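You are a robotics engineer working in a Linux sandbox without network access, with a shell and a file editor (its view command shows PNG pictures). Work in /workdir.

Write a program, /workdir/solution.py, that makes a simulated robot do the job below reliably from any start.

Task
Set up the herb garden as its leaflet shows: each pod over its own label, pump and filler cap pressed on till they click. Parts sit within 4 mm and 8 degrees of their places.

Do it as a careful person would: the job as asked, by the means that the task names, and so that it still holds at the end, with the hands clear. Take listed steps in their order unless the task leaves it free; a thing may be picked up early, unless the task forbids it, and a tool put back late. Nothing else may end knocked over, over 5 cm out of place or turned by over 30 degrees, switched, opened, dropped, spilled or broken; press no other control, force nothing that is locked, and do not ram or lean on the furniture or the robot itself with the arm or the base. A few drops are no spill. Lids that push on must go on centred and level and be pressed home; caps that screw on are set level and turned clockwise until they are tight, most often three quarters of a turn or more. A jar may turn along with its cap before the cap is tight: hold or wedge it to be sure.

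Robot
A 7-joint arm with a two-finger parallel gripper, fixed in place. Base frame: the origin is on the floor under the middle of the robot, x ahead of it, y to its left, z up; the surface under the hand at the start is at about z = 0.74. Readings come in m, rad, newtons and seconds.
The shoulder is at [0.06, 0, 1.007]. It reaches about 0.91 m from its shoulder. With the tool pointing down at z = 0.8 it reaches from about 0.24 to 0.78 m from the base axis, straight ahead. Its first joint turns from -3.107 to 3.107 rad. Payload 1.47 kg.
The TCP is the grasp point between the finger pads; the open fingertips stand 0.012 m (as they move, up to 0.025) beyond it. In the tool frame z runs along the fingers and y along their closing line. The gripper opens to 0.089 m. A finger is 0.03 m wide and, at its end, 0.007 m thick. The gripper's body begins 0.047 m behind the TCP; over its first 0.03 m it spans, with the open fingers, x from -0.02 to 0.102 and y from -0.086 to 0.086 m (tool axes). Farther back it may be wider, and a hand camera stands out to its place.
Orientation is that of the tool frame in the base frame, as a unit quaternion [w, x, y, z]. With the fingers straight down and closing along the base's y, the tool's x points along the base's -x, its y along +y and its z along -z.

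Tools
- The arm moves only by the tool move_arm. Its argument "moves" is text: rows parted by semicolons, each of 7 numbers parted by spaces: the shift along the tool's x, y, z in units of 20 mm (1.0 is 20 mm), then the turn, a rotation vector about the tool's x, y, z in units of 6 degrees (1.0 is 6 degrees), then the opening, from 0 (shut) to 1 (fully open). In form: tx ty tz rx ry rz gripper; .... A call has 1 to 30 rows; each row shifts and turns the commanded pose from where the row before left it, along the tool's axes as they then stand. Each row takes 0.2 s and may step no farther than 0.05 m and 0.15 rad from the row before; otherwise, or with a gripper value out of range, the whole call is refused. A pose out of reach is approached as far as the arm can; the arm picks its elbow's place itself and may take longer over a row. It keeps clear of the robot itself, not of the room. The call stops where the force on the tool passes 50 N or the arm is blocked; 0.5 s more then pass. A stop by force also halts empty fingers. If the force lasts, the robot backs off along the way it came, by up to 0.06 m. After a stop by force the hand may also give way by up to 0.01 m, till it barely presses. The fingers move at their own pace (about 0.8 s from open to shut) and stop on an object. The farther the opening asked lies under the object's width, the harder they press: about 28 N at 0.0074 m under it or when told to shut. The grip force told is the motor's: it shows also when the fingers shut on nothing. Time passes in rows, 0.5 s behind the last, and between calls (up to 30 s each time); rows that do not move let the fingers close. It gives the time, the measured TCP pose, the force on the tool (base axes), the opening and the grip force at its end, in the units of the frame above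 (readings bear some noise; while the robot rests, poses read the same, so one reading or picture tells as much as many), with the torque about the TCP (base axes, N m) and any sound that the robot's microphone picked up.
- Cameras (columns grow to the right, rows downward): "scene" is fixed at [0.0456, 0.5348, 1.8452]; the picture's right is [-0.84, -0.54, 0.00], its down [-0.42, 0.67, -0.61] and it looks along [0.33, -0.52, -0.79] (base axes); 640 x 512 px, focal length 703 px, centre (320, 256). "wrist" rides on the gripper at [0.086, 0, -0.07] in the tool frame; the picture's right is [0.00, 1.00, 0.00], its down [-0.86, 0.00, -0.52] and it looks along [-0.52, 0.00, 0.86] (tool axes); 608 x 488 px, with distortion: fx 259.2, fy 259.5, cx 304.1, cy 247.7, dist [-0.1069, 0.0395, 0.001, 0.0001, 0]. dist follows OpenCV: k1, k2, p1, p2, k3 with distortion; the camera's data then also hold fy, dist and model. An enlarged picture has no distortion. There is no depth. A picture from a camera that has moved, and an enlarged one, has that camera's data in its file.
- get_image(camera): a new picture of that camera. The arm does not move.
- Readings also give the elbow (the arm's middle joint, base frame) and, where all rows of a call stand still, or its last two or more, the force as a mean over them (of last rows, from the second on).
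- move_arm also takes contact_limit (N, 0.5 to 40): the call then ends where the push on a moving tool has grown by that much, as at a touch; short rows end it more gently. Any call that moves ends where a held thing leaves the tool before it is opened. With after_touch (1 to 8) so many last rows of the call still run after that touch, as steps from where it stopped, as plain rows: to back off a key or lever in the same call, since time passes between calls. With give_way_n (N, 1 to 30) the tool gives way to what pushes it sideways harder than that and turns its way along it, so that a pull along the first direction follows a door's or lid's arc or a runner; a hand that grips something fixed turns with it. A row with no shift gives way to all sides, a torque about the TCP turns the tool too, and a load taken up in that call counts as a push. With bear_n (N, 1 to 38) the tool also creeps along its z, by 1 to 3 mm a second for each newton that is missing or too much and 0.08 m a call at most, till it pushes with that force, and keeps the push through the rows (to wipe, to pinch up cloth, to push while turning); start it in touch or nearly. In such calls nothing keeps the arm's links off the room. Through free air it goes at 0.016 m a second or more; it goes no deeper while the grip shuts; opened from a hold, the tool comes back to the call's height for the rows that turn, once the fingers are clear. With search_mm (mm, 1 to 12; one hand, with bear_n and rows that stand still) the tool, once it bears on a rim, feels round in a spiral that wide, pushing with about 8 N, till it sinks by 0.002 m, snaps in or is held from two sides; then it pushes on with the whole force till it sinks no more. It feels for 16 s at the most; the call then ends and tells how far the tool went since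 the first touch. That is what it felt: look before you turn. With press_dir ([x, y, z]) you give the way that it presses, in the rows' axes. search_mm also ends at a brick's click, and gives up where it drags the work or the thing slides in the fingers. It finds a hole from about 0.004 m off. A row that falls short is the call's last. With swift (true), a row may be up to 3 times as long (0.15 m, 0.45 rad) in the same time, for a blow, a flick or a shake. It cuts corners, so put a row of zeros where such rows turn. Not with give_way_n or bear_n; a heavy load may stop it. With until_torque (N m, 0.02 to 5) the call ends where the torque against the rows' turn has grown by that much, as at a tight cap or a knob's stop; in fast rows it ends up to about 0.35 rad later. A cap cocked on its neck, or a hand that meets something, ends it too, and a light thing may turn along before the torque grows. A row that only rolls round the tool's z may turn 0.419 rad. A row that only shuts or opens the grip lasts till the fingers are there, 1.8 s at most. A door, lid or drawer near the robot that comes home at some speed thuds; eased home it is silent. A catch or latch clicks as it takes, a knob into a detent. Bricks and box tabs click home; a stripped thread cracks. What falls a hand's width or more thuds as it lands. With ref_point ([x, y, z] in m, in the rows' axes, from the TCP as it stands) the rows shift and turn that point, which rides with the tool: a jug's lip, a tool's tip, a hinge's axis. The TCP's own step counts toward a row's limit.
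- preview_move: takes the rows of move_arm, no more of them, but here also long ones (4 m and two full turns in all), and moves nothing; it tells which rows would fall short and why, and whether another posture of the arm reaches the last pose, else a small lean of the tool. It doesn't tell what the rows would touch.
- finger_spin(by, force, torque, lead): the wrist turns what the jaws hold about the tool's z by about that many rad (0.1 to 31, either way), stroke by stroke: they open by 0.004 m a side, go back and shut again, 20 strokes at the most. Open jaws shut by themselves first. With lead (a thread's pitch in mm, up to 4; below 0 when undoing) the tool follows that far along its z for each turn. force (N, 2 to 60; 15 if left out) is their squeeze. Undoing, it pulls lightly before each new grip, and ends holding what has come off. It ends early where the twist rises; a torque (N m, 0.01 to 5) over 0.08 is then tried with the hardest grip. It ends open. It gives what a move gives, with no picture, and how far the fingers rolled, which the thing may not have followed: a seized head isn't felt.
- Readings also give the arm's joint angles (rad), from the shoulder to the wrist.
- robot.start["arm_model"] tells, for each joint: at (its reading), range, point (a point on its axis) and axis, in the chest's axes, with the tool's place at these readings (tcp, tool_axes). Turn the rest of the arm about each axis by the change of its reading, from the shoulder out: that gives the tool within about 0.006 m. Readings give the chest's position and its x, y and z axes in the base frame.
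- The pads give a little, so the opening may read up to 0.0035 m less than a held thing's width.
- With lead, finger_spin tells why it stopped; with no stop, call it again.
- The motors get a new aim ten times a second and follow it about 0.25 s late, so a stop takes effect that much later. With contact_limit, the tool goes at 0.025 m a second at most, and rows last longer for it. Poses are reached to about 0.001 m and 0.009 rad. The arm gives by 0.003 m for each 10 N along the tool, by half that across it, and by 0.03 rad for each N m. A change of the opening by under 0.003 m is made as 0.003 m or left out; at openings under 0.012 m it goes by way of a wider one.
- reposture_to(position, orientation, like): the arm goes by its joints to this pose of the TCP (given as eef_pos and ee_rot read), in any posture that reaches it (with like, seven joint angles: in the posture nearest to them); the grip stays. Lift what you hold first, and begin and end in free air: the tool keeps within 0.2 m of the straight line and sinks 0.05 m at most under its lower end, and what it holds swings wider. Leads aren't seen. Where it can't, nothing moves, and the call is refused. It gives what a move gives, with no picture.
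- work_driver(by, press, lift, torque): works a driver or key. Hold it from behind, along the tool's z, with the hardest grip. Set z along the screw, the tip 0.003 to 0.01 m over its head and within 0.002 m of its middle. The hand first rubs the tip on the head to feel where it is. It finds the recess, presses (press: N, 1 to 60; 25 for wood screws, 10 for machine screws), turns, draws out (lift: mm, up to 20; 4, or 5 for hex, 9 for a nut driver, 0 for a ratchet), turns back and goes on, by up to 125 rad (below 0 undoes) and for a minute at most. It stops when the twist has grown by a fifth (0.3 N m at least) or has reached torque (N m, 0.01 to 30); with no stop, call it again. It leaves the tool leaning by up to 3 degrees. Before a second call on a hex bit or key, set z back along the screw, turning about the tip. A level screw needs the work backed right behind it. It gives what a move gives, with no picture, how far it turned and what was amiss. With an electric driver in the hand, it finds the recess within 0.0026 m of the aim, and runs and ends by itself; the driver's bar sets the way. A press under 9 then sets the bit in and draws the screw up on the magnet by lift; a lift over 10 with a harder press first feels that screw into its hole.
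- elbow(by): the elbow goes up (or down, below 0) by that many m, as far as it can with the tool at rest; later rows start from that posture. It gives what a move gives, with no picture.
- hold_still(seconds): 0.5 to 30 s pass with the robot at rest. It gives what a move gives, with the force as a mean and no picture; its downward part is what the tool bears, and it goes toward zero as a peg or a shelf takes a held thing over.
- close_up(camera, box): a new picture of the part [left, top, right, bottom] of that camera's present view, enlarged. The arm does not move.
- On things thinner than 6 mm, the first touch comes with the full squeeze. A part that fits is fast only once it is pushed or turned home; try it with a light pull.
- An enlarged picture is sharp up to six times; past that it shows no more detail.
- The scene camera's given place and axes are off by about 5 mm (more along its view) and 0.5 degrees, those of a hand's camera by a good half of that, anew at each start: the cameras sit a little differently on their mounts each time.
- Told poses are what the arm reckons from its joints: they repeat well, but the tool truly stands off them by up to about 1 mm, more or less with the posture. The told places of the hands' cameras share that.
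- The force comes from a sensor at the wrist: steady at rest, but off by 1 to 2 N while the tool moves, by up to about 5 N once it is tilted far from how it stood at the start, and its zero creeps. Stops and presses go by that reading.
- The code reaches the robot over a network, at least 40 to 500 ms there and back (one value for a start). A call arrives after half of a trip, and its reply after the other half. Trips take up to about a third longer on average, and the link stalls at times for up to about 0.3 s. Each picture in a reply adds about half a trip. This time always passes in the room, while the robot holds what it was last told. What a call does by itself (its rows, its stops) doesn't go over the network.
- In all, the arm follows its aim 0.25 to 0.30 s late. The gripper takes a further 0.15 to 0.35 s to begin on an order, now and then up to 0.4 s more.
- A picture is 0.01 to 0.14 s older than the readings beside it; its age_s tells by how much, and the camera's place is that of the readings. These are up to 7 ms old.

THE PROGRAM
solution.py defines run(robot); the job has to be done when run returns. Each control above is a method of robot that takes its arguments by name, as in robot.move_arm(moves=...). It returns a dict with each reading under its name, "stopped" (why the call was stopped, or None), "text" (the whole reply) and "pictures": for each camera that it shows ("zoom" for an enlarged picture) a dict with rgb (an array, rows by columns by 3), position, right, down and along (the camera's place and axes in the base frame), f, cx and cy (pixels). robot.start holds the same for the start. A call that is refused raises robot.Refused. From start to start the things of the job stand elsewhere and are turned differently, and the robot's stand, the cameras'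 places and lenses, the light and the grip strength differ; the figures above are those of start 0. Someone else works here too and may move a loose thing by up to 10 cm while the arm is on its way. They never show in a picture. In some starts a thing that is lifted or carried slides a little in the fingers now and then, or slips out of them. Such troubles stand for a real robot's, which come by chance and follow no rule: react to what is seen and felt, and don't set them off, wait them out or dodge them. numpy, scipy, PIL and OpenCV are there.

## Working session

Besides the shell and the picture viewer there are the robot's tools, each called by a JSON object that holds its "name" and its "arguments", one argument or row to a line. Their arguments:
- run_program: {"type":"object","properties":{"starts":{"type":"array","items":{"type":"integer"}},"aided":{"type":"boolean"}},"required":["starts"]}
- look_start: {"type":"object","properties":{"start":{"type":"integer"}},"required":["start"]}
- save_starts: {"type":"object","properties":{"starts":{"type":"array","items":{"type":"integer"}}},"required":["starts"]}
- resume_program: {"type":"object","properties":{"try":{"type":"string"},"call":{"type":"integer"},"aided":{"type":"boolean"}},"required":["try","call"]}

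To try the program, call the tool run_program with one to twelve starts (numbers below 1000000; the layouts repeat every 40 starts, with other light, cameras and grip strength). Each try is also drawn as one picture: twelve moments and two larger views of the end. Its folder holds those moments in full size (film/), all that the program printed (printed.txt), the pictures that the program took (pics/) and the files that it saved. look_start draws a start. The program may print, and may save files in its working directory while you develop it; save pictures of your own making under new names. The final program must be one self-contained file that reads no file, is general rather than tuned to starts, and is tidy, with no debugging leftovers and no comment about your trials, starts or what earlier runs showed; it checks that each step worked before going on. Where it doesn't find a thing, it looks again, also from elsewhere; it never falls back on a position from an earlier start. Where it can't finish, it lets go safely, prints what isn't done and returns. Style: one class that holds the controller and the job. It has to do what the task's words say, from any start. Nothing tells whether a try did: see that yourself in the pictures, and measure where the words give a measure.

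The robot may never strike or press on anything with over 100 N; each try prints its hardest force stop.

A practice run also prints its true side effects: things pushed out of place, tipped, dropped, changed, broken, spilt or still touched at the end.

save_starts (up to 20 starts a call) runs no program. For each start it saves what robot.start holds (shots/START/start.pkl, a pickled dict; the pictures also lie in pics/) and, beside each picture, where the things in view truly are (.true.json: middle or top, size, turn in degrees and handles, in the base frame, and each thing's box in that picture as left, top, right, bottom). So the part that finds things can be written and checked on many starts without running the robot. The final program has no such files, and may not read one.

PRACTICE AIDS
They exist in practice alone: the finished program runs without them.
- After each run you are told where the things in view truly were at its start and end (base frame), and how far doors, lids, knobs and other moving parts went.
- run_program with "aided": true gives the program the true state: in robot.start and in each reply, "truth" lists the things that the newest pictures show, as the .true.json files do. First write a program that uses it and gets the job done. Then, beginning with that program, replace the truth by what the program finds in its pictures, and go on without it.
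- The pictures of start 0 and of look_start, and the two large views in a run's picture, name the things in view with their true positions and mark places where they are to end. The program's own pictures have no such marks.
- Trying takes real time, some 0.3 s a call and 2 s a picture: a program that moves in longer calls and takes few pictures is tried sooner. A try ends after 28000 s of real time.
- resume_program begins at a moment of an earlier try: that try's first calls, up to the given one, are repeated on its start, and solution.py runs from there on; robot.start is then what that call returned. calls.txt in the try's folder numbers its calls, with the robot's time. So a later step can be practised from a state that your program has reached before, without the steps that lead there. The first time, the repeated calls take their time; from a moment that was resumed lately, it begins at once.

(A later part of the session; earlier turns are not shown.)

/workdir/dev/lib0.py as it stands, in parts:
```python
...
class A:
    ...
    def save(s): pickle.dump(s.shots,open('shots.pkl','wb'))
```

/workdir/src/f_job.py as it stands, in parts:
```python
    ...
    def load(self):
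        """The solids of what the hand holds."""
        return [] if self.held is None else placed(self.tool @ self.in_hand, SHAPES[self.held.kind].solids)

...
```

{"name": "run_program", "arguments": {
  "starts": [26,27,28,29,30,31]
}}

```text
start 26: the program ran to its end; ended at 1253 s after 442 calls; force stops 0; side effects: none; picture: runs/036_start26/film.png
truly, at the start (base frame, m): level float middle [0.51, -0.537, 0.787], turned 164.0 degrees; planter deck middle [0.383, -0.17, 0.761], turned -90.0 degrees; grow basket middle [0.447, 0.072, 0.773], turned -160.0 degrees; basil pod middle [0.714, -0.032, 0.757], turned 76.0 degrees; sprouting dome middle [0.545, 0.124, 0.764], turned -87.0 degrees; grow basket middle [0.531, 0.029, 0.773], turned -54.0 degrees; sage pod middle [0.702, 0.152, 0.767], turned -18.0 degrees; sprouting dome middle [0.68, 0.036, 0.764], turned 180.0 degrees; grow basket middle [0.458, 0.176, 0.773], turned 93.0 degrees; dill pod middle [0.337, 0.167, 0.775], turned -100.0 degrees; sprouting dome middle [0.699, -0.11, 0.761], turned -78.0 degrees; lamp post middle [0.458, -0.37, 0.843], turned -90.0 degrees; grow lamp middle [0.552, -0.451, 0.762], turned 2.0 degrees; water pump middle [0.368, -0.37, 0.766], turned -90.0 degrees; filler cap middle [0.302, -0.488, 0.754], turned -9.0 degrees; folded yellow t-shirt middle [0.454, 0.34, 0.771], turned -89.0 degrees
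truly, at the end (base frame, m): level float middle [0.584, -0.287, 0.795], turned 133.0 degrees; planter deck middle [0.557, -0.171, 0.813], turned -90.0 degrees; grow basket middle [0.558, -0.146, 0.793], turned -174.0 degrees; basil pod middle [0.557, -0.075, 0.799], turned -48.0 degrees; sprouting dome middle [0.557, -0.216, 0.825], turned 138.0 degrees; grow basket middle [0.557, -0.076, 0.793], turned 98.0 degrees; sage pod middle [0.556, -0.146, 0.799], turned -149.0 degrees; sprouting dome middle [0.558, -0.145, 0.825], turned -75.0 degrees; grow basket middle [0.557, -0.216, 0.793], turned -132.0 degrees; dill pod middle [0.558, -0.217, 0.799], turned 30.0 degrees; sprouting dome middle [0.557, -0.075, 0.825], turned -107.0 degrees; lamp post middle [0.629, -0.17, 0.865], turned 0.0 degrees; grow lamp middle [0.589, -0.169, 0.951], turned -90.0 degrees; filler cap middle [0.537, -0.283, 0.814], turned -155.0 degrees; planter tank middle [0.576, -0.17, 0.778], turned -90.0 degrees; garden kit board middle [0.498, -0.17, 0.756], turned -90.0 degrees
Looking again: the basket has moved.
The herb garden is set up.

start 27: the program ran to its end; ended at 1036 s after 409 calls; force stops 0; side effects: none; picture: runs/036_start27/film.png
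truly, at the start (base frame, m): level float middle [0.399, -0.364, 0.787], turned 1.0 degrees; planter deck middle [0.433, -0.12, 0.761], turned -90.0 degrees; grow basket middle [0.418, 0.2, 0.773], turned -90.0 degrees; basil pod middle [0.445, 0.066, 0.775], turned -27.0 degrees; sprouting dome middle [0.418, 0.133, 0.764], turned -89.0 degrees; grow basket middle [0.503, 0.2, 0.773], turned -90.0 degrees; sage pod middle [0.567, 0.195, 0.775], turned 126.0 degrees; sprouting dome middle [0.662, 0.177, 0.764], turned 9.0 degrees; grow basket middle [0.776, 0.068, 0.761], turned 92.0 degrees; dill pod middle [0.726, 0.172, 0.775], turned -2.0 degrees; sprouting dome middle [0.548, 0.083, 0.764], turned -58.0 degrees; lamp post middle [0.508, -0.32, 0.843], turned -90.0 degrees; grow lamp middle [0.618, -0.389, 0.762], turned 0.0 degrees; water pump middle [0.377, -0.302, 0.766], turned -65.0 degrees; filler cap middle [0.471, -0.364, 0.756], turned -120.0 degrees; garden kit board middle [0.548, -0.12, 0.756], turned -90.0 degrees
truly, at the end (base frame, m): level float middle [0.634, -0.236, 0.795], turned 46.0 degrees; planter deck middle [0.609, -0.12, 0.813], turned -90.0 degrees; grow basket middle [0.609, -0.165, 0.793], turned -150.0 degrees; basil pod middle [0.61, -0.027, 0.799], turned -16.0 degrees; sprouting dome middle [0.61, -0.165, 0.825], turned 77.0 degrees; grow basket middle [0.608, -0.095, 0.793], turned -150.0 degrees; sage pod middle [0.609, -0.095, 0.799], turned 68.0 degrees; sprouting dome middle [0.608, -0.096, 0.825], turned -93.0 degrees; grow basket middle [0.61, -0.026, 0.793], turned 31.0 degrees; dill pod middle [0.609, -0.164, 0.799], turned -104.0 degrees; sprouting dome middle [0.61, -0.027, 0.825], turned -73.0 degrees; lamp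 post middle [0.679, -0.12, 0.865], turned 0.0 degrees; grow lamp middle [0.639, -0.12, 0.951], turned -90.0 degrees; filler cap middle [0.589, -0.232, 0.814], turned 166.0 degrees; planter tank middle [0.626, -0.12, 0.778], turned -90.0 degrees; garden kit board middle [0.548, -0.12, 0.756], turned -90.0 degrees
The herb garden is set up.

start 28: the program ran to its end; ended at 1064 s after 431 calls; force stops 0; side effects: none; picture: runs/036_start28/film.png
truly, at the start (base frame, m): level float middle [0.297, -0.516, 0.787], turned 151.0 degrees; planter deck middle [0.283, -0.22, 0.761], turned -90.0 degrees; grow basket middle [0.242, 0.111, 0.773], turned 58.0 degrees; basil pod middle [0.35, -0.036, 0.775], turned 58.0 degrees; sprouting dome middle [0.508, -0.027, 0.764], turned -92.0 degrees; grow basket middle [0.353, 0.1, 0.773], turned -90.0 degrees; sage pod middle [0.572, 0.116, 0.775], turned -143.0 degrees; sprouting dome middle [0.6, 0.019, 0.761], turned 19.0 degrees; grow basket middle [0.436, 0.116, 0.773], turned 9.0 degrees; dill pod middle [0.617, -0.102, 0.754], turned -89.0 degrees; sprouting dome middle [0.354, 0.033, 0.764], turned -180.0 degrees; lamp post middle [0.358, -0.42, 0.843], turned -90.0 degrees; grow lamp middle [0.468, -0.489, 0.762], turned 0.0 degrees; water pump middle [0.237, -0.437, 0.766], turned 85.0 degrees; filler cap middle [0.408, -0.599, 0.753], turned 98.0 degrees; garden kit board middle [0.398, -0.22, 0.756], turned -90.0 degrees
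truly, at the end (base frame, m): level float middle [0.484, -0.336, 0.795], turned 151.0 degrees; planter deck middle [0.459, -0.221, 0.813], turned -90.0 degrees; grow basket middle [0.46, -0.266, 0.793], turned 133.0 degrees; basil pod middle [0.458, -0.126, 0.799], turned 43.0 degrees; sprouting dome middle [0.459, -0.126, 0.825], turned 43.0 degrees; grow basket middle [0.458, -0.195, 0.793], turned 60.0 degrees; sage pod middle [0.458, -0.194, 0.799], turned 170.0 degrees; sprouting dome middle [0.46, -0.266, 0.825], turned -12.0 degrees; grow basket middle [0.459, -0.126, 0.793], turned -96.0 degrees; dill pod middle [0.46, -0.267, 0.799], turned -73.0 degrees; sprouting dome middle [0.459, -0.195, 0.825], turned -120.0 degrees; lamp post middle [0.529, -0.22, 0.865], turned 90.0 degrees; grow lamp middle [0.489, -0.22, 0.951], turned -90.0 degrees; filler cap middle [0.439, -0.333, 0.814], turned 43.0 degrees; planter tank middle [0.476, -0.22, 0.778], turned -90.0 degrees; herb garden leaflet middle [0.741, -0.191, 0.873], turned -91.0 degrees
The herb garden is set up.

start 29: the program ran to its end; ended at 1080 s after 413 calls; force stops 0; side effects: none; picture: runs/036_start29/film.png
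truly, at the start (base frame, m): level float middle [0.362, -0.491, 0.787], turned -145.0 degrees; planter deck middle [0.333, -0.22, 0.761], turned -90.0 degrees; grow basket middle [0.271, 0.118, 0.773], turned 110.0 degrees; basil pod middle [0.666, -0.213, 0.767], turned 179.0 degrees; sprouting dome middle [0.318, -0.011, 0.764], turned 114.0 degrees; grow basket middle [0.403, 0.1, 0.773], turned -90.0 degrees; sage pod middle [0.695, 0.07, 0.767], turned -83.0 degrees; sprouting dome middle [0.491, 0.113, 0.764], turned -96.0 degrees; grow basket middle [0.668, -0.073, 0.761], turned 87.0 degrees; dill pod middle [0.521, 0.002, 0.775], turned -56.0 degrees; sprouting dome middle [0.426, 0.026, 0.764], turned -123.0 degrees; lamp post middle [0.408, -0.42, 0.843], turned -90.0 degrees; grow lamp middle [0.573, -0.496, 0.762], turned -2.0 degrees; water pump middle [0.366, -0.397, 0.766], turned 107.0 degrees; filler cap middle [0.272, -0.473, 0.756], turned -93.0 degrees; garden kit board middle [0.448, -0.22, 0.756], turned -90.0 degrees
truly, at the end (base frame, m): level float middle [0.534, -0.337, 0.795], turned 126.0 degrees; planter deck middle [0.509, -0.221, 0.813], turned -90.0 degrees; grow basket middle [0.51, -0.266, 0.793], turned -10.0 degrees; basil pod middle [0.509, -0.126, 0.799], turned 17.0 degrees; sprouting dome middle [0.508, -0.198, 0.825], turned 130.0 degrees; grow basket middle [0.508, -0.126, 0.793], turned -90.0 degrees; sage pod middle [0.507, -0.198, 0.799], turned 144.0 degrees; sprouting dome middle [0.509, -0.266, 0.825], turned -67.0 degrees; grow basket middle [0.508, -0.197, 0.793], turned 105.0 degrees; dill pod middle [0.509, -0.267, 0.799], turned 170.0 degrees; sprouting dome middle [0.508, -0.126, 0.825], turned 133.0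 degrees; lamp post middle [0.579, -0.22, 0.865], turned -180.0 degrees; grow lamp middle [0.539, -0.22, 0.951], turned -90.0 degrees; filler cap middle [0.489, -0.333, 0.814], turned -2.0 degrees; planter tank middle [0.526, -0.22, 0.778], turned -90.0 degrees; garden kit board middle [0.448, -0.22, 0.756], turned -90.0 degrees
The herb garden is set up.

start 30: the program ran to its end; ended at 996 s after 402 calls; force stops 0; side effects: none; picture: runs/036_start30/film.png
truly, at the start (base frame, m): level float middle [0.413, -0.34, 0.787], turned 92.0 degrees; planter deck middle [0.445, -0.025, 0.761], turned -103.0 degrees; grow basket middle [0.418, 0.25, 0.773], turned -90.0 degrees; basil pod middle [0.75, -0.009, 0.767], turned -165.0 degrees; sprouting dome middle [0.418, 0.165, 0.764], turned -90.0 degrees; grow basket middle [0.492, 0.279, 0.773], turned 89.0 degrees; sage pod middle [0.477, 0.164, 0.775], turned 130.0 degrees; sprouting dome middle [0.75, 0.183, 0.761], turned 118.0 degrees; grow basket middle [0.627, 0.155, 0.773], turned 8.0 degrees; dill pod middle [0.659, 0.228, 0.775], turned -116.0 degrees; sprouting dome middle [0.748, 0.066, 0.761], turned -84.0 degrees; lamp post middle [0.508, -0.27, 0.843], turned -90.0 degrees; grow lamp middle [0.618, -0.38, 0.762], turned -172.0 degrees; water pump middle [0.395, -0.241, 0.766], turned 177.0 degrees; filler cap middle [0.463, -0.413, 0.756], turned 106.0 degrees; garden kit board middle [0.548, -0.07, 0.756], turned -90.0 degrees
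truly, at the end (base frame, m): level float middle [0.634, -0.187, 0.795], turned 17.0 degrees; planter deck middle [0.609, -0.07, 0.813], turned -90.0 degrees; grow basket middle [0.61, -0.115, 0.793], turned 21.0 degrees; basil pod middle [0.609, 0.024, 0.799], turned -135.0 degrees; sprouting dome middle [0.609, -0.115, 0.825], turned 90.0 degrees; grow basket middle [0.609, -0.045, 0.793], turned -166.0 degrees; sage pod middle [0.609, -0.046, 0.799], turned 120.0 degrees; sprouting dome middle [0.609, -0.046, 0.825], turned 14.0 degrees; grow basket middle [0.609, 0.025, 0.793], turned -7.0 degrees; dill pod middle [0.61, -0.115, 0.799], turned 125.0 degrees; sprouting dome middle [0.608, 0.025, 0.825], turned 67.0 degrees; lamp post middle [0.679, -0.07, 0.865], turned 90.0 degrees; grow lamp middle [0.639, -0.07, 0.951], turned -90.0 degrees; filler cap middle [0.589, -0.182, 0.814], turned 151.0 degrees; planter tank middle [0.626, -0.07, 0.778], turned -90.0 degrees; garden kit board middle [0.548, -0.07, 0.756], turned -90.0 degrees
The herb garden is set up.

start 31: the program ran to its end; ended at 1409 s after 505 calls; force stops 0; side effects: none; picture: runs/036_start31/film.png
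truly, at the start (base frame, m): level float middle [0.384, -0.397, 0.787], turned 164.0 degrees; planter deck middle [0.383, -0.12, 0.761], turned -90.0 degrees; grow basket middle [0.371, 0.226, 0.773], turned -177.0 degrees; basil pod middle [0.622, 0.218, 0.775], turned -1.0 degrees; sprouting dome middle [0.371, 0.085, 0.764], turned 111.0 degrees; grow basket middle [0.459, 0.09, 0.773], turned 32.0 degrees; sage pod middle [0.721, 0.044, 0.765], turned 80.0 degrees; sprouting dome middle [0.698, 0.205, 0.761], turned 175.0 degrees; grow basket middle [0.483, 0.22, 0.773], turned 88.0 degrees; dill pod middle [0.674, 0.13, 0.775], turned 2.0 degrees; sprouting dome middle [0.556, 0.07, 0.764], turned 96.0 degrees; lamp post middle [0.458, -0.32, 0.843], turned -90.0 degrees; grow lamp middle [0.544, -0.483, 0.762], turned 179.0 degrees; water pump middle [0.577, -0.312, 0.766], turned -60.0 degrees; filler cap middle [0.664, -0.35, 0.756], turned -55.0 degrees; folded yellow t-shirt middle [0.454, 0.39, 0.771], turned -89.0 degrees
truly, at the end (base frame, m): level float middle [0.584, -0.236, 0.795], turned 105.0 degrees; planter deck middle [0.559, -0.119, 0.813], turned -90.0 degrees; grow basket middle [0.558, -0.164, 0.793], turned 45.0 degrees; basil pod middle [0.559, -0.023, 0.799], turned 138.0 degrees; sprouting dome middle [0.558, -0.094, 0.825], turned 82.0 degrees; grow basket middle [0.559, -0.024, 0.793], turned 166.0 degrees; sage pod middle [0.557, -0.094, 0.799], turned 112.0 degrees; sprouting dome middle [0.558, -0.164, 0.825], turned -94.0 degrees; grow basket middle [0.558, -0.094, 0.793], turned 88.0 degrees; dill pod middle [0.558, -0.164, 0.799], turned 153.0 degrees; sprouting dome middle [0.559, -0.024, 0.825], turned 126.0 degrees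; lamp post middle [0.629, -0.12, 0.865], turned -180.0 degrees; grow lamp middle [0.589, -0.12, 0.951], turned -90.0 degrees; filler cap middle [0.539, -0.231, 0.814], turned -175.0 degrees; planter tank middle [0.576, -0.12, 0.778], turned -90.0 degrees; garden kit board middle [0.498, -0.12, 0.756], turned -90.0 degrees
Looking again: the fingers missed the basket.
Looking again: the basil did not come up.
Looking again: the post did not come up.
The herb garden is set up.
```

```bash
cd /workdir; ls runs/036_start29 runs/036_start29/film; python3 - <<'E'
from PIL import Image
ims=[Image.open(f'/workdir/runs/036_start{n}/film.png') for n in range(26,32)]
print(ims[0].size)
E
```

```text
runs/036_start29:
calls.txt
film
film.png
pics
printed.txt
solution.py

runs/036_start29/film:
00_0s.png
01_25s.png
02_106s.png
03_138s.png
04_177s.png
05_228s.png
06_325s.png
07_435s.png
08_539s.png
09_671s.png
10_920s.png
11_1080s.png
(1280, 1000)
```

View /workdir/runs/036_start31/film.png

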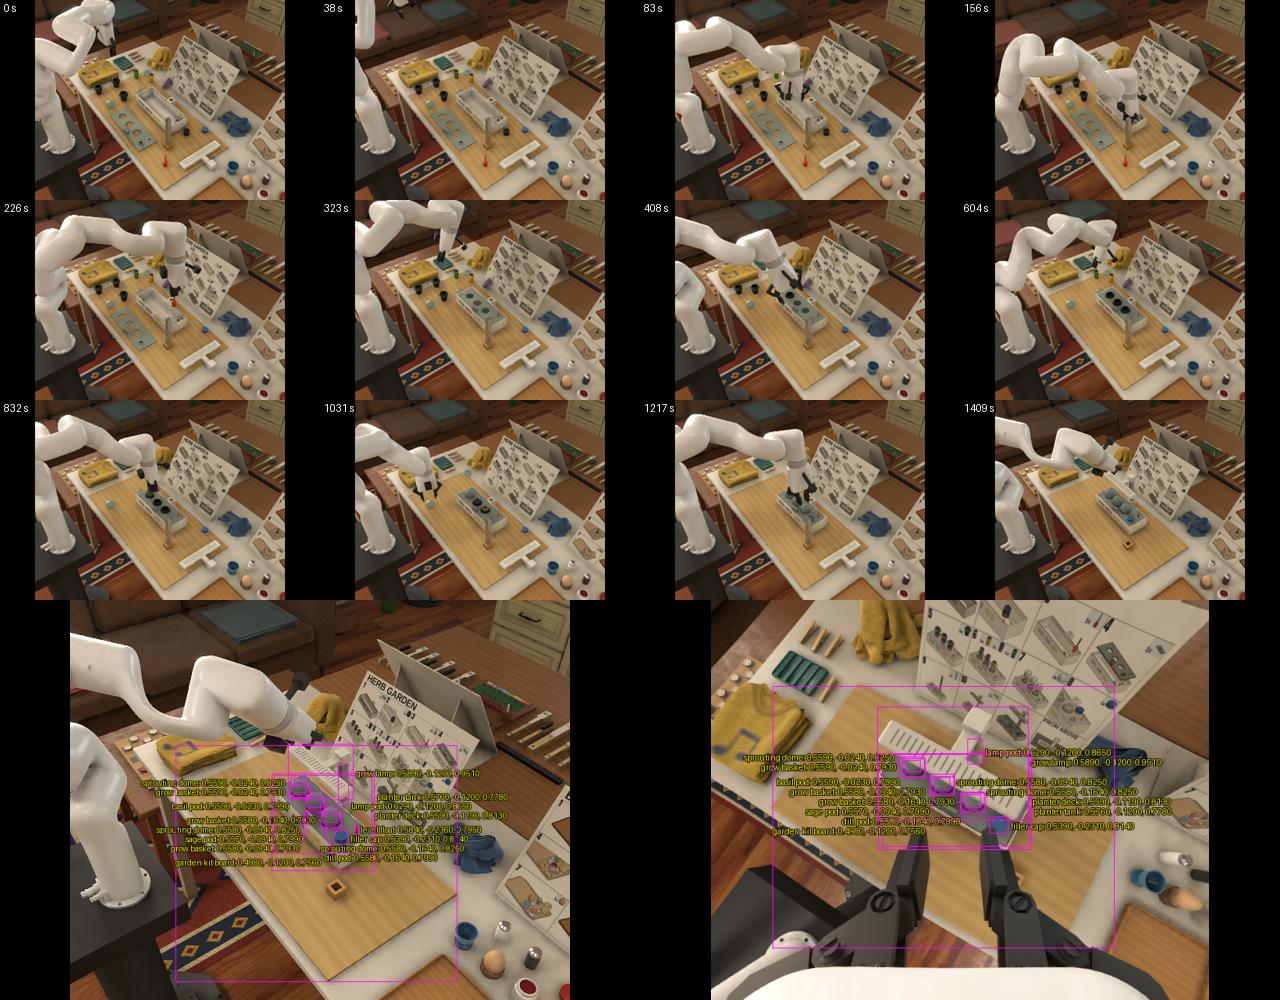

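```bash
cd /workdir && cat > dev/labels.py <<'E'
import sys,glob,json,numpy as np,cv2
from PIL import Image,ImageDraw
# labels.py run:tankx:tanky ... : the tank's front, rectified (+y to the left)
out=[]
for a in sys.argv[1:]:
    run,x,y=a.split(':'); x=float(x)-.0175-.055; y=float(y); best=None
    Y,Z=np.meshgrid(np.linspace(y+.15,y-.15,600),np.linspace(.81,.75,120)); P=np.stack([np.full_like(Y,x),Y,Z],-1)
    for f in sorted(glob.glob(f'/workdir/runs/{run}/pics/*_zoom.png'),key=lambda f:int(f.split('/')[-1].split('_')[0]))[:16]:
        c=json.load(open(f[:-3]+'json')); d=P-c['position']; u=c['f']*(d@c['right'])/(d@c['along'])+c['cx']; v=c['f']*(d@c['down'])/(d@c['along'])+c['cy']
        ok=((u>0)&(u<608)&(v>0)&(v<440))[:,80:440].mean(); area=abs(np.gradient(u,axis=0)*np.gradient(v,axis=1)-np.gradient(u,axis=1)*np.gradient(v,axis=0)).mean()*(c['position'][0]<x)
        s=area*ok**8
        if best is None or s>best[0]: best=s,f,u,v
    im=Image.fromarray(cv2.remap(np.array(Image.open(best[1]).convert('RGB')),np.float32(best[2]),np.float32(best[3]),cv2.INTER_CUBIC)); ImageDraw.Draw(im).text((2,2),run,fill=(255,0,255)); out.append(im)
m=Image.new('RGB',(1200,120*((len(out)+1)//2)))
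for i,im in enumerate(out): m.paste(im,(600*(i%2),120*(i//2)))
m.save('/tmp/m.png')
E
python3 dev/labels.py 036_start26:.576:-.17 036_start27:.626:-.12 036_start28:.476:-.22 036_start29:.526:-.22 036_start30:.626:-.07 036_start31:.576:-.12
```

```text
(no output)
```

View /tmp/m.png

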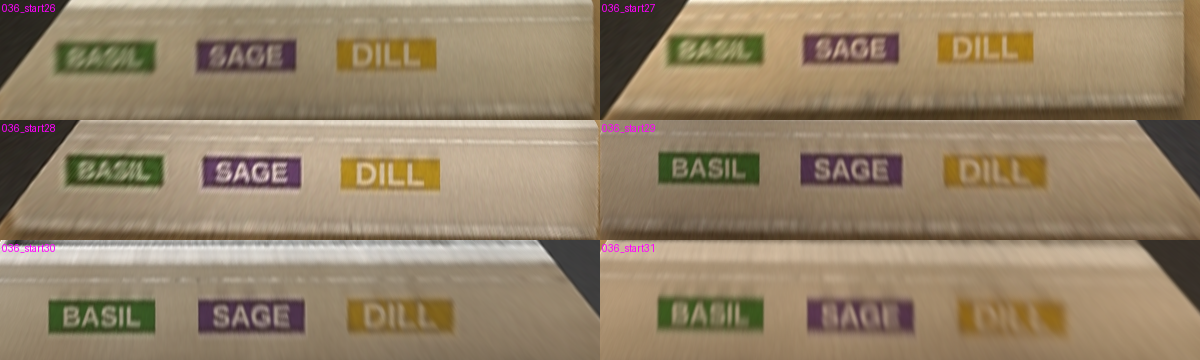

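{"name": "run_program", "arguments": {
  "starts": [32,33,34,35,36,37,38,39]
}}

```text
start 32: the program ran to its end; ended at 1124 s after 444 calls; force stops 0; side effects: none; picture: runs/037_start32/film.png
truly, at the start (base frame, m): level float middle [0.311, -0.428, 0.787], turned 127.0 degrees; planter deck middle [0.298, -0.076, 0.761], turned -87.0 degrees; grow basket middle [0.283, 0.26, 0.773], turned 174.0 degrees; basil pod middle [0.373, 0.251, 0.775], turned 74.0 degrees; sprouting dome middle [0.225, 0.144, 0.764], turned 53.0 degrees; grow basket middle [0.525, 0.266, 0.773], turned 139.0 degrees; sage pod middle [0.64, 0.21, 0.767], turned 77.0 degrees; sprouting dome middle [0.542, 0.139, 0.764], turned 25.0 degrees; grow basket middle [0.368, 0.145, 0.773], turned 18.0 degrees; dill pod middle [0.587, -0.015, 0.775], turned -102.0 degrees; sprouting dome middle [0.438, 0.165, 0.764], turned -90.0 degrees; lamp post middle [0.358, -0.27, 0.843], turned -90.0 degrees; grow lamp middle [0.468, -0.339, 0.762], turned 0.0 degrees; water pump middle [0.268, -0.27, 0.766], turned -90.0 degrees; filler cap middle [0.21, -0.421, 0.756], turned -40.0 degrees; folded yellow t-shirt middle [0.354, 0.44, 0.771], turned -89.0 degrees
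truly, at the end (base frame, m): level float middle [0.484, -0.186, 0.795], turned 69.0 degrees; planter deck middle [0.459, -0.071, 0.813], turned -90.0 degrees; grow basket middle [0.459, -0.115, 0.793], turned -60.0 degrees; basil pod middle [0.459, 0.023, 0.799], turned 136.0 degrees; sprouting dome middle [0.458, -0.115, 0.825], turned -32.0 degrees; grow basket middle [0.459, -0.045, 0.793], turned -42.0 degrees; sage pod middle [0.459, -0.045, 0.799], turned 134.0 degrees; sprouting dome middle [0.458, -0.045, 0.825], turned 68.0 degrees; grow basket middle [0.459, 0.023, 0.793], turned 77.0 degrees; dill pod middle [0.459, -0.116, 0.799], turned -120.0 degrees; sprouting dome middle [0.459, 0.023, 0.825], turned -135.0 degrees; lamp post middle [0.529, -0.07, 0.865], turned -180.0 degrees; grow lamp middle [0.489, -0.071, 0.951], turned -90.0 degrees; filler cap middle [0.439, -0.183, 0.814], turned 166.0 degrees; planter tank middle [0.476, -0.07, 0.778], turned -90.0 degrees; garden kit board middle [0.398, -0.07, 0.756], turned -90.0 degrees
Looking again: the arm did not get there (out of reach).
The herb garden is set up.

start 33: the program ran to its end; ended at 1508 s after 532 calls; force stops 0; side effects: none; picture: runs/037_start33/film.png
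truly, at the start (base frame, m): level float middle [0.512, -0.647, 0.75], turned 29.0 degrees; planter deck middle [0.283, -0.22, 0.761], turned -90.0 degrees; grow basket middle [0.249, 0.081, 0.773], turned 75.0 degrees; basil pod middle [0.577, 0.018, 0.775], turned -125.0 degrees; sprouting dome middle [0.214, -0.013, 0.764], turned 128.0 degrees; grow basket middle [0.353, 0.1, 0.773], turned -90.0 degrees; sage pod middle [0.39, -0.04, 0.775], turned -177.0 degrees; sprouting dome middle [0.363, 0.021, 0.764], turned -102.0 degrees; grow basket middle [0.526, 0.108, 0.773], turned -80.0 degrees; dill pod middle [0.283, -0.024, 0.775], turned -87.0 degrees; sprouting dome middle [0.438, 0.015, 0.764], turned -90.0 degrees; lamp post middle [0.358, -0.42, 0.843], turned -90.0 degrees; grow lamp middle [0.468, -0.489, 0.762], turned 0.0 degrees; water pump middle [0.316, -0.423, 0.766], turned -175.0 degrees; filler cap middle [0.276, -0.559, 0.756], turned -38.0 degrees; planter tank middle [0.475, -0.22, 0.778], turned -90.0 degrees
truly, at the end (base frame, m): level float middle [0.483, -0.337, 0.795], turned 90.0 degrees; planter deck middle [0.458, -0.22, 0.813], turned -90.0 degrees; grow basket middle [0.458, -0.266, 0.793], turned 46.0 degrees; basil pod middle [0.459, -0.124, 0.799], turned 159.0 degrees; sprouting dome middle [0.458, -0.266, 0.825], turned 67.0 degrees; grow basket middle [0.459, -0.195, 0.793], turned -73.0 degrees; sage pod middle [0.459, -0.195, 0.799], turned -163.0 degrees; sprouting dome middle [0.459, -0.195, 0.825], turned 17.0 degrees; grow basket middle [0.459, -0.125, 0.793], turned 115.0 degrees; dill pod middle [0.458, -0.266, 0.799], turned -42.0 degrees; sprouting dome middle [0.459, -0.125, 0.825], turned 89.0 degrees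; lamp post middle [0.529, -0.22, 0.865], turned -90.0 degrees; grow lamp middle [0.489, -0.22, 0.951], turned -90.0 degrees; filler cap middle [0.438, -0.332, 0.814], turned -53.0 degrees; planter tank middle [0.476, -0.22, 0.778], turned -90.0 degrees; herb garden leaflet middle [0.733, -0.19, 0.873], turned -86.0 degrees
Looking again: the float has moved.
The herb garden is set up.

start 34: the program ran to its end; ended at 1277 s after 437 calls; force stops 0; side effects: none; picture: runs/037_start34/film.png
truly, at the start (base frame, m): level float middle [0.355, -0.467, 0.787], turned -46.0 degrees; planter deck middle [0.333, -0.12, 0.761], turned -90.0 degrees; grow basket middle [0.318, 0.2, 0.773], turned -90.0 degrees; basil pod middle [0.527, 0.19, 0.775], turned -158.0 degrees; sprouting dome middle [0.288, 0.106, 0.764], turned -86.0 degrees; grow basket middle [0.67, 0.03, 0.768], turned 1.0 degrees; sage pod middle [0.633, 0.14, 0.775], turned -28.0 degrees; sprouting dome middle [0.403, 0.115, 0.764], turned -90.0 degrees; grow basket middle [0.687, 0.22, 0.761], turned 101.0 degrees; dill pod middle [0.547, 0.077, 0.775], turned 68.0 degrees; sprouting dome middle [0.449, 0.184, 0.764], turned -26.0 degrees; lamp post middle [0.408, -0.32, 0.843], turned -90.0 degrees; grow lamp middle [0.571, -0.446, 0.762], turned 6.0 degrees; water pump middle [0.328, -0.313, 0.766], turned 167.0 degrees; filler cap middle [0.355, -0.409, 0.756], turned 124.0 degrees; folded yellow t-shirt middle [0.404, 0.39, 0.771], turned -89.0 degrees
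truly, at the end (base frame, m): level float middle [0.535, -0.236, 0.795], turned -47.0 degrees; planter deck middle [0.509, -0.121, 0.813], turned -90.0 degrees; grow basket middle [0.509, -0.095, 0.793], turned -59.0 degrees; basil pod middle [0.509, -0.026, 0.799], turned -54.0 degrees; sprouting dome middle [0.51, -0.166, 0.825], turned -175.0 degrees; grow basket middle [0.509, -0.025, 0.793], turned -120.0 degrees; sage pod middle [0.508, -0.096, 0.799], turned 15.0 degrees; sprouting dome middle [0.509, -0.025, 0.825], turned 151.0 degrees; grow basket middle [0.51, -0.166, 0.793], turned -149.0 degrees; dill pod middle [0.51, -0.165, 0.799], turned -39.0 degrees; sprouting dome middle [0.509, -0.096, 0.825], turned 53.0 degrees; lamp post middle [0.58, -0.12, 0.865], turned 90.0 degrees; grow lamp middle [0.539, -0.119, 0.951], turned -90.0 degrees; filler cap middle [0.489, -0.233, 0.814], turned 106.0 degrees; planter tank middle [0.526, -0.12, 0.778], turned -90.0 degrees; garden kit board middle [0.448, -0.12, 0.756], turned -90.0 degrees
The herb garden is set up.

start 35: the program ran to its end; ended at 1719 s after 710 calls; force stops 0; side effects: none; picture: runs/037_start35/film.png
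truly, at the start (base frame, m): level float middle [0.32, -0.587, 0.75], turned -8.0 degrees; planter deck middle [0.333, -0.17, 0.761], turned -90.0 degrees; grow basket middle [0.27, 0.158, 0.773], turned 161.0 degrees; basil pod middle [0.665, 0.041, 0.754], turned 94.0 degrees; sprouting dome middle [0.287, 0.051, 0.764], turned -90.0 degrees; grow basket middle [0.369, 0.172, 0.773], turned -17.0 degrees; sage pod middle [0.562, 0.147, 0.775], turned -20.0 degrees; sprouting dome middle [0.363, 0.044, 0.764], turned -175.0 degrees; grow basket middle [0.636, 0.179, 0.773], turned 40.0 degrees; dill pod middle [0.696, 0.097, 0.767], turned -5.0 degrees; sprouting dome middle [0.499, 0.093, 0.764], turned -106.0 degrees; lamp post middle [0.408, -0.37, 0.843], turned -90.0 degrees; grow lamp middle [0.518, -0.439, 0.762], turned 0.0 degrees; water pump middle [0.318, -0.37, 0.766], turned -90.0 degrees; filler cap middle [0.436, -0.546, 0.754], turned 41.0 degrees; planter tank middle [0.525, -0.17, 0.778], turned -90.0 degrees
truly, at the end (base frame, m): level float middle [0.534, -0.286, 0.795], turned 130.0 degrees; planter deck middle [0.509, -0.17, 0.813], turned -90.0 degrees; grow basket middle [0.51, -0.215, 0.793], turned 160.0 degrees; basil pod middle [0.51, -0.074, 0.799], turned 136.0 degrees; sprouting dome middle [0.51, -0.214, 0.825], turned -142.0 degrees; grow basket middle [0.509, -0.074, 0.793], turned 45.0 degrees; sage pod middle [0.508, -0.146, 0.799], turned -55.0 degrees; sprouting dome middle [0.509, -0.146, 0.825], turned 66.0 degrees; grow basket middle [0.509, -0.145, 0.793], turned 41.0 degrees; dill pod middle [0.509, -0.215, 0.799], turned 114.0 degrees; sprouting dome middle [0.509, -0.074, 0.825], turned -92.0 degrees; lamp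 post middle [0.579, -0.17, 0.865], turned 90.0 degrees; grow lamp middle [0.539, -0.17, 0.95], turned -90.0 degrees; filler cap middle [0.489, -0.282, 0.814], turned -15.0 degrees; planter tank middle [0.526, -0.17, 0.778], turned -90.0 degrees; garden kit board middle [0.448, -0.17, 0.756], turned -90.0 degrees
Looking again: the deck did not come up.
Looking again: the arm did not get there (stopped in row 28: the held thing left the tool; the commanded pose is now the measured one).
Looking again: the arm did not get there (stopped in row 10: the held thing left the tool; the commanded pose is now the measured one).
Looking again: the arm did not get there (stopped in row 16: the held thing left the tool; the commanded pose is now the measured one).
Looking again: the cap does not go in.
The herb garden is set up.

start 36: the program ran to its end; ended at 1136 s after 458 calls; force stops 0; side effects: none; picture: runs/037_start36/film.png
truly, at the start (base frame, m): level float middle [0.405, -0.32, 0.787], turned 63.0 degrees; planter deck middle [0.341, -0.031, 0.761], turned 106.0 degrees; grow basket middle [0.408, 0.27, 0.773], turned 99.0 degrees; basil pod middle [0.665, 0.021, 0.754], turned -95.0 degrees; sprouting dome middle [0.58, 0.125, 0.764], turned -67.0 degrees; grow basket middle [0.581, 0.288, 0.773], turned 19.0 degrees; sage pod middle [0.654, 0.123, 0.767], turned -99.0 degrees; sprouting dome middle [0.27, 0.183, 0.764], turned 80.0 degrees; grow basket middle [0.488, 0.25, 0.773], turned -90.0 degrees; dill pod middle [0.683, 0.225, 0.767], turned 80.0 degrees; sprouting dome middle [0.499, 0.136, 0.764], turned -55.0 degrees; lamp post middle [0.408, -0.27, 0.843], turned -90.0 degrees; grow lamp middle [0.558, -0.397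, 0.762], turned -20.0 degrees; water pump middle [0.365, -0.242, 0.766], turned 170.0 degrees; filler cap middle [0.356, -0.327, 0.756], turned 129.0 degrees; planter tank middle [0.525, -0.07, 0.778], turned -90.0 degrees
truly, at the end (base frame, m): level float middle [0.534, -0.189, 0.796], turned 90.0 degrees; planter deck middle [0.508, -0.077, 0.817], turned -90.0 degrees; grow basket middle [0.508, -0.052, 0.796], turned -66.0 degrees; basil pod middle [0.665, 0.021, 0.754], turned -95.0 degrees; sprouting dome middle [0.58, 0.125, 0.764], turned -67.0 degrees; grow basket middle [0.507, -0.123, 0.798], turned 121.0 degrees; sage pod middle [0.654, 0.123, 0.767], turned -99.0 degrees; sprouting dome middle [0.27, 0.183, 0.764], turned 80.0 degrees; grow basket middle [0.506, 0.018, 0.794], turned -120.0 degrees; dill pod middle [0.683, 0.225, 0.767], turned 80.0 degrees; sprouting dome middle [0.499, 0.136, 0.764], turned -55.0 degrees; lamp post middle [0.408, -0.27, 0.843], turned -90.0 degrees; grow lamp middle [0.559, -0.398, 0.762], turned -20.0 degrees; filler cap middle [0.356, -0.327, 0.756], turned 129.0 degrees; planter tank middle [0.526, -0.07, 0.778], turned -90.0 degrees; garden kit board middle [0.448, -0.07, 0.756], turned -90.0 degrees
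Stopped: a part does not stay in its place. Not in place: post, lamp, cap, basil, sage, dill, dome, dome, dome, basket.

start 37: the program ran to its end; ended at 1129 s after 417 calls; force stops 0; side effects: none; picture: runs/037_start37/film.png
truly, at the start (base frame, m): level float middle [0.309, -0.537, 0.787], turned 167.0 degrees; planter deck middle [0.283, -0.22, 0.761], turned -90.0 degrees; grow basket middle [0.219, 0.117, 0.773], turned 60.0 degrees; basil pod middle [0.355, 0.04, 0.775], turned -37.0 degrees; sprouting dome middle [0.213, 0.012, 0.764], turned 133.0 degrees; grow basket middle [0.353, 0.1, 0.773], turned -90.0 degrees; sage pod middle [0.64, 0.096, 0.754], turned 91.0 degrees; sprouting dome middle [0.606, -0.078, 0.76], turned -6.0 degrees; grow basket middle [0.464, 0.119, 0.773], turned -141.0 degrees; dill pod middle [0.516, 0.04, 0.775], turned 130.0 degrees; sprouting dome middle [0.439, -0.017, 0.764], turned 124.0 degrees; lamp post middle [0.358, -0.42, 0.843], turned -90.0 degrees; grow lamp middle [0.468, -0.489, 0.762], turned 0.0 degrees; water pump middle [0.295, -0.41, 0.766], turned -103.0 degrees; filler cap middle [0.478, -0.596, 0.754], turned -35.0 degrees; garden kit board middle [0.398, -0.22, 0.756], turned -90.0 degrees
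truly, at the end (base frame, m): level float middle [0.485, -0.336, 0.795], turned 168.0 degrees; planter deck middle [0.459, -0.219, 0.813], turned -90.0 degrees; grow basket middle [0.459, -0.264, 0.793], turned 108.0 degrees; basil pod middle [0.459, -0.122, 0.799], turned -34.0 degrees; sprouting dome middle [0.459, -0.265, 0.825], turned 75.0 degrees; grow basket middle [0.459, -0.193, 0.793], turned 105.0 degrees; sage pod middle [0.459, -0.192, 0.799], turned 60.0 degrees; sprouting dome middle [0.459, -0.193, 0.825], turned 39.0 degrees; grow basket middle [0.459, -0.124, 0.793], turned 99.0 degrees; dill pod middle [0.46, -0.264, 0.799], turned 77.0 degrees; sprouting dome middle [0.46, -0.124, 0.825], turned 138.0 degrees; lamp post middle [0.529, -0.22, 0.865], turned 90.0 degrees; grow lamp middle [0.489, -0.22, 0.951], turned -90.0 degrees; filler cap middle [0.439, -0.331, 0.814], turned -114.0 degrees; planter tank middle [0.476, -0.22, 0.778], turned -90.0 degrees; herb garden leaflet middle [0.747, -0.203, 0.873], turned -88.0 degrees
The herb garden is set up.

start 38: the program ran to its end; ended at 1014 s after 417 calls; force stops 0; side effects: none; picture: runs/037_start38/film.png
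truly, at the start (base frame, m): level float middle [0.433, -0.418, 0.787], turned 88.0 degrees; planter deck middle [0.433, -0.07, 0.761], turned -90.0 degrees; grow basket middle [0.378, 0.259, 0.773], turned 78.0 degrees; basil pod middle [0.752, 0.199, 0.767], turned -78.0 degrees; sprouting dome middle [0.373, 0.158, 0.764], turned -13.0 degrees; grow basket middle [0.495, 0.274, 0.773], turned -5.0 degrees; sage pod middle [0.519, 0.055, 0.775], turned 27.0 degrees; sprouting dome middle [0.503, 0.165, 0.764], turned -90.0 degrees; grow basket middle [0.643, 0.261, 0.773], turned 175.0 degrees; dill pod middle [0.722, 0.289, 0.775], turned -138.0 degrees; sprouting dome middle [0.571, 0.12, 0.764], turned -9.0 degrees; lamp post middle [0.508, -0.27, 0.843], turned -90.0 degrees; grow lamp middle [0.618, -0.339, 0.762], turned 0.0 degrees; water pump middle [0.626, -0.252, 0.766], turned -85.0 degrees; filler cap middle [0.387, -0.326, 0.756], turned -165.0 degrees; garden kit board middle [0.548, -0.07, 0.756], turned -90.0 degrees
truly, at the end (base frame, m): planter deck middle [0.609, -0.07, 0.813], turned -90.0 degrees; grow basket middle [0.61, -0.115, 0.793], turned 169.0 degrees; basil pod middle [0.61, 0.026, 0.799], turned 150.0 degrees; sprouting dome middle [0.609, -0.115, 0.825], turned -148.0 degrees; grow basket middle [0.61, -0.044, 0.793], turned 100.0 degrees; sage pod middle [0.609, -0.043, 0.799], turned 91.0 degrees; sprouting dome middle [0.61, -0.044, 0.825], turned -176.0 degrees; grow basket middle [0.609, 0.026, 0.793], turned 24.0 degrees; dill pod middle [0.61, -0.114, 0.799], turned -59.0 degrees; sprouting dome middle [0.609, 0.026, 0.825], turned 6.0 degrees; lamp post middle [0.679, -0.07, 0.865], turned 0.0 degrees; grow lamp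 middle [0.639, -0.07, 0.951], turned -90.0 degrees; filler cap middle [0.589, -0.182, 0.814], turned -58.0 degrees; planter tank middle [0.626, -0.07, 0.778], turned -90.0 degrees; garden kit board middle [0.548, -0.07, 0.756], turned -90.0 degrees
The herb garden is set up.

start 39: the program ran to its end; ended at 1156 s after 437 calls; force stops 0; side effects: none; picture: runs/037_start39/film.png
truly, at the start (base frame, m): level float middle [0.411, -0.439, 0.787], turned 148.0 degrees; planter deck middle [0.383, -0.17, 0.761], turned -90.0 degrees; grow basket middle [0.339, 0.158, 0.773], turned 99.0 degrees; basil pod middle [0.6, 0.068, 0.775], turned 162.0 degrees; sprouting dome middle [0.347, 0.032, 0.764], turned -157.0 degrees; grow basket middle [0.424, 0.153, 0.773], turned -10.0 degrees; sage pod middle [0.675, 0.066, 0.775], turned -117.0 degrees; sprouting dome middle [0.439, 0.049, 0.764], turned 123.0 degrees; grow basket middle [0.55, 0.162, 0.773], turned -102.0 degrees; dill pod middle [0.684, 0.156, 0.775], turned 11.0 degrees; sprouting dome middle [0.519, 0.076, 0.764], turned 152.0 degrees; lamp post middle [0.458, -0.37, 0.843], turned -90.0 degrees; grow lamp middle [0.544, -0.447, 0.762], turned -85.0 degrees; water pump middle [0.411, -0.36, 0.766], turned 49.0 degrees; filler cap middle [0.348, -0.47, 0.756], turned -123.0 degrees; garden kit board middle [0.498, -0.17, 0.756], turned -90.0 degrees
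truly, at the end (base frame, m): level float middle [0.584, -0.286, 0.795], turned -47.0 degrees; planter deck middle [0.559, -0.171, 0.813], turned -90.0 degrees; grow basket middle [0.558, -0.215, 0.793], turned 71.0 degrees; basil pod middle [0.56, -0.077, 0.799], turned 31.0 degrees; sprouting dome middle [0.559, -0.215, 0.825], turned -112.0 degrees; grow basket middle [0.558, -0.146, 0.793], turned 169.0 degrees; sage pod middle [0.558, -0.146, 0.799], turned -106.0 degrees; sprouting dome middle [0.559, -0.146, 0.825], turned 137.0 degrees; grow basket middle [0.559, -0.076, 0.793], turned 2.0 degrees; dill pod middle [0.559, -0.214, 0.799], turned 160.0 degrees; sprouting dome middle [0.559, -0.076, 0.825], turned 152.0 degrees; lamp post middle [0.629, -0.17, 0.865], turned 0.0 degrees; grow lamp middle [0.589, -0.17, 0.95], turned -90.0 degrees; filler cap middle [0.539, -0.283, 0.814], turned 87.0 degrees; planter tank middle [0.576, -0.17, 0.778], turned -90.0 degrees; garden kit board middle [0.498, -0.17, 0.756], turned -90.0 degrees
Looking again: the fingers missed the basket.
The herb garden is set up.
```

```bash
cd /workdir; cat dev/sheet.py; ls runs/037_start36/pics/*_zoom.png | wc -l; cat runs/037_start36/printed.txt; grep -n close_up runs/037_start36/calls.txt | awk '{printf "%s:%s ", NR,$1}' | cut -c1-1200
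```

```text
# sheet.py run first last [step] [cols]: montage of a run's own pictures by index -> /tmp/m.png
import sys,glob,json
from PIL import Image,ImageDraw
run=sys.argv[1]; F=sorted(glob.glob(f'/workdir/runs/{run}/pics/*_zoom.png'),key=lambda f:int(f.split('/')[-1].split('_')[0]))
C=[l.split()[0] for l in open(f'/workdir/runs/{run}/calls.txt') if 'close_up' in l][-len(F):]
a,b=int(sys.argv[2]),int(sys.argv[3]); st=int(sys.argv[4]) if len(sys.argv)>4 else 1; cols=int(sys.argv[5]) if len(sys.argv)>5 else 6
S=[(f,c) for f,c in zip(F,C) if a<=int(c)<=b][::st]; w=1440//cols; h=w*4//5
M=Image.new('RGB',(w*cols,h*((len(S)+cols-1)//cols)))
for i,(f,c) in enumerate(S):
    im=Image.open(f).convert('RGB').resize((w,h)); ImageDraw.Draw(im).text((2,2),c,fill=(255,0,255)); M.paste(im,(i%cols*w,i//cols*h))
M.save('/tmp/m.png'); print(len(F),len(S))
131
Stopped: a part does not stay in its place. Not in place: post, lamp, cap, basil, sage, dill, dome, dome, dome, basket.
1:4:4 2:6:6 3:8:8 4:10:10 5:12:12 6:14:14 7:19:19 8:21:21 9:23:23 10:25:25 11:27:27 12:32:32 13:34:34 14:36:36 15:38:38 16:40:40 17:42:42 18:44:44 19:50:50 20:62:62 21:64:64 22:75:75 23:77:77 24:79:79 25:84:84 26:94:94 27:96:96 28:98:98 29:100:100 30:105:105 31:111:111 32:122:122 33:124:124 34:126:126 35:128:128 36:131:131 37:136:136 38:142:142 39:144:144 40:146:146 41:151:151 42:153:153 43:158:158 44:164:164 45:166:166 46:168:168 47:170:170 48:172:172 49:177:177 50:183:183 51:186:186 52:188:188 53:191:191 54:194:194 55:199:199 56:205:205 57:207:207 58:209:209 59:211:211 60:213:213 61:218:218 62:224:224 63:226:226 64:228:228 65:230:230 66:232:232 67:237:237 68:243:243 69:245:245 70:247:247 71:249:249 72:251:251 73:254:254 74:260:260 75:265:265 76:273:273 77:275:275 78:277:277 79:279:279 80:281:281 81:286:286 82:292:292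 83:294:294 84:296:296 85:298:298 86:300:300 87:305:305 88:311:311 89:313:313 90:315:315 91:317:317 92:319:319 93:324:324 94:330:330 95:332:332 96:334:334 97:336:336 98:338:338 99:343:343 100:349:349 101:351:351 102:353:353 103:355:355 104:357:357 105:363:363 106:369:369 107:372:372 108:374:374 109:377:377 110:380:380 111:386:386 112:392:392 113:395:395 114:397:397 11
```

View /workdir/runs/037_start36/film.png

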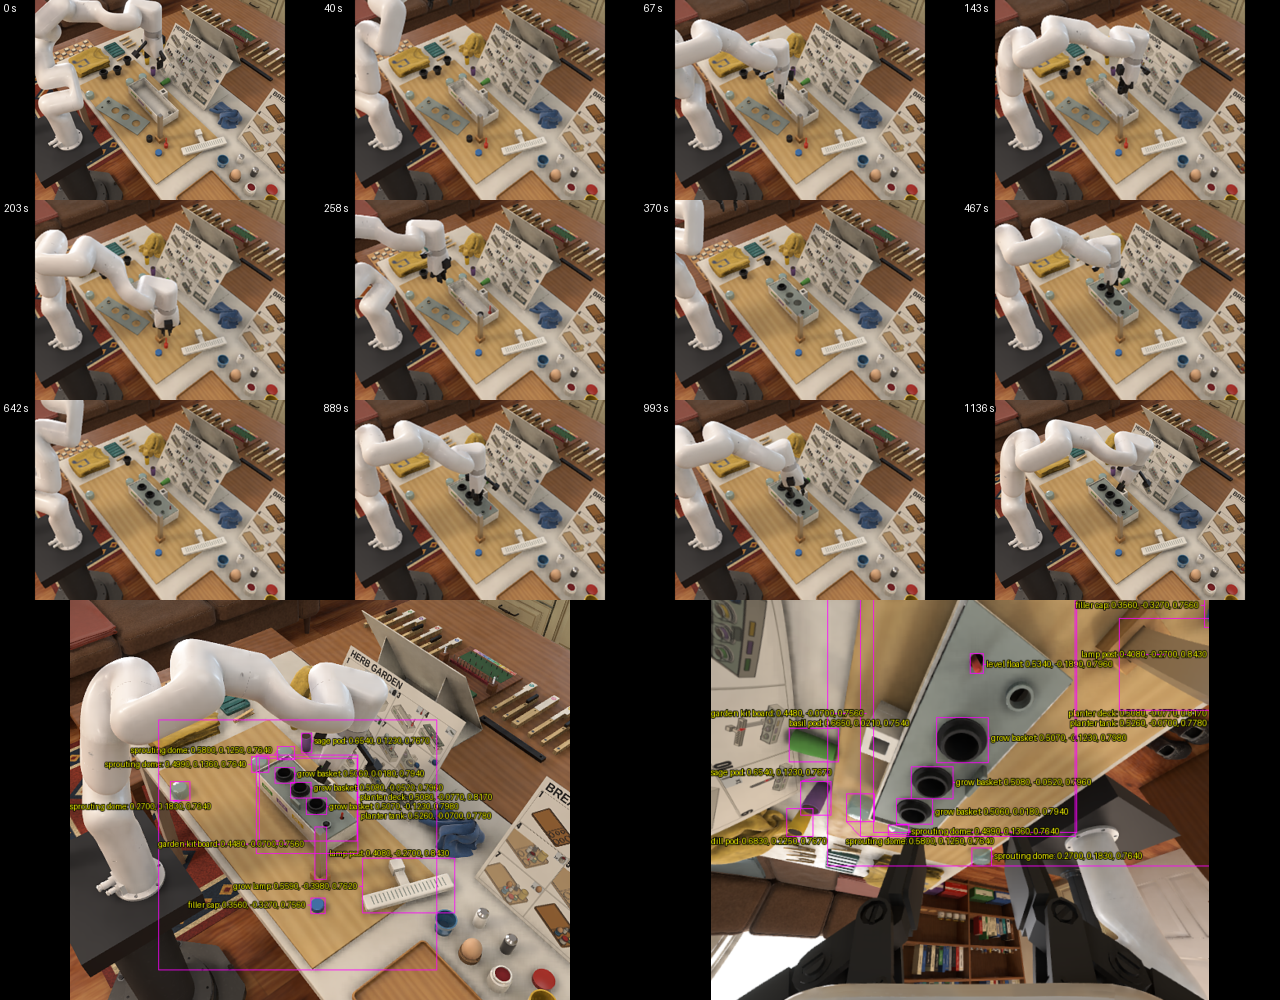

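```bash
cd /workdir && python3 dev/sheet.py 037_start36 122 213 1 5; sed -n 126,146p runs/037_start36/calls.txt | tr '\n' ';'
```

```text
131 29
126 315.4 s close_up;127 320.9 s move_arm;128 321.0 s close_up;129 329.5 s move_arm;130 332.9 s move_arm;131 333.1 s close_up;132 337.3 s move_arm;133 338.9 s move_arm;134 340.2 s move_arm;135 344.6 s move_arm;136 344.8 s close_up;137 346.5 s move_arm;138 350.1 s move_arm;139 351.4 s move_arm;140 352.7 s move_arm;141 355.3 s move_arm;142 355.5 s close_up;143 361.1 s move_arm;144 361.3 s close_up;145 365.6 s move_arm;146 365.8 s close_up;
```

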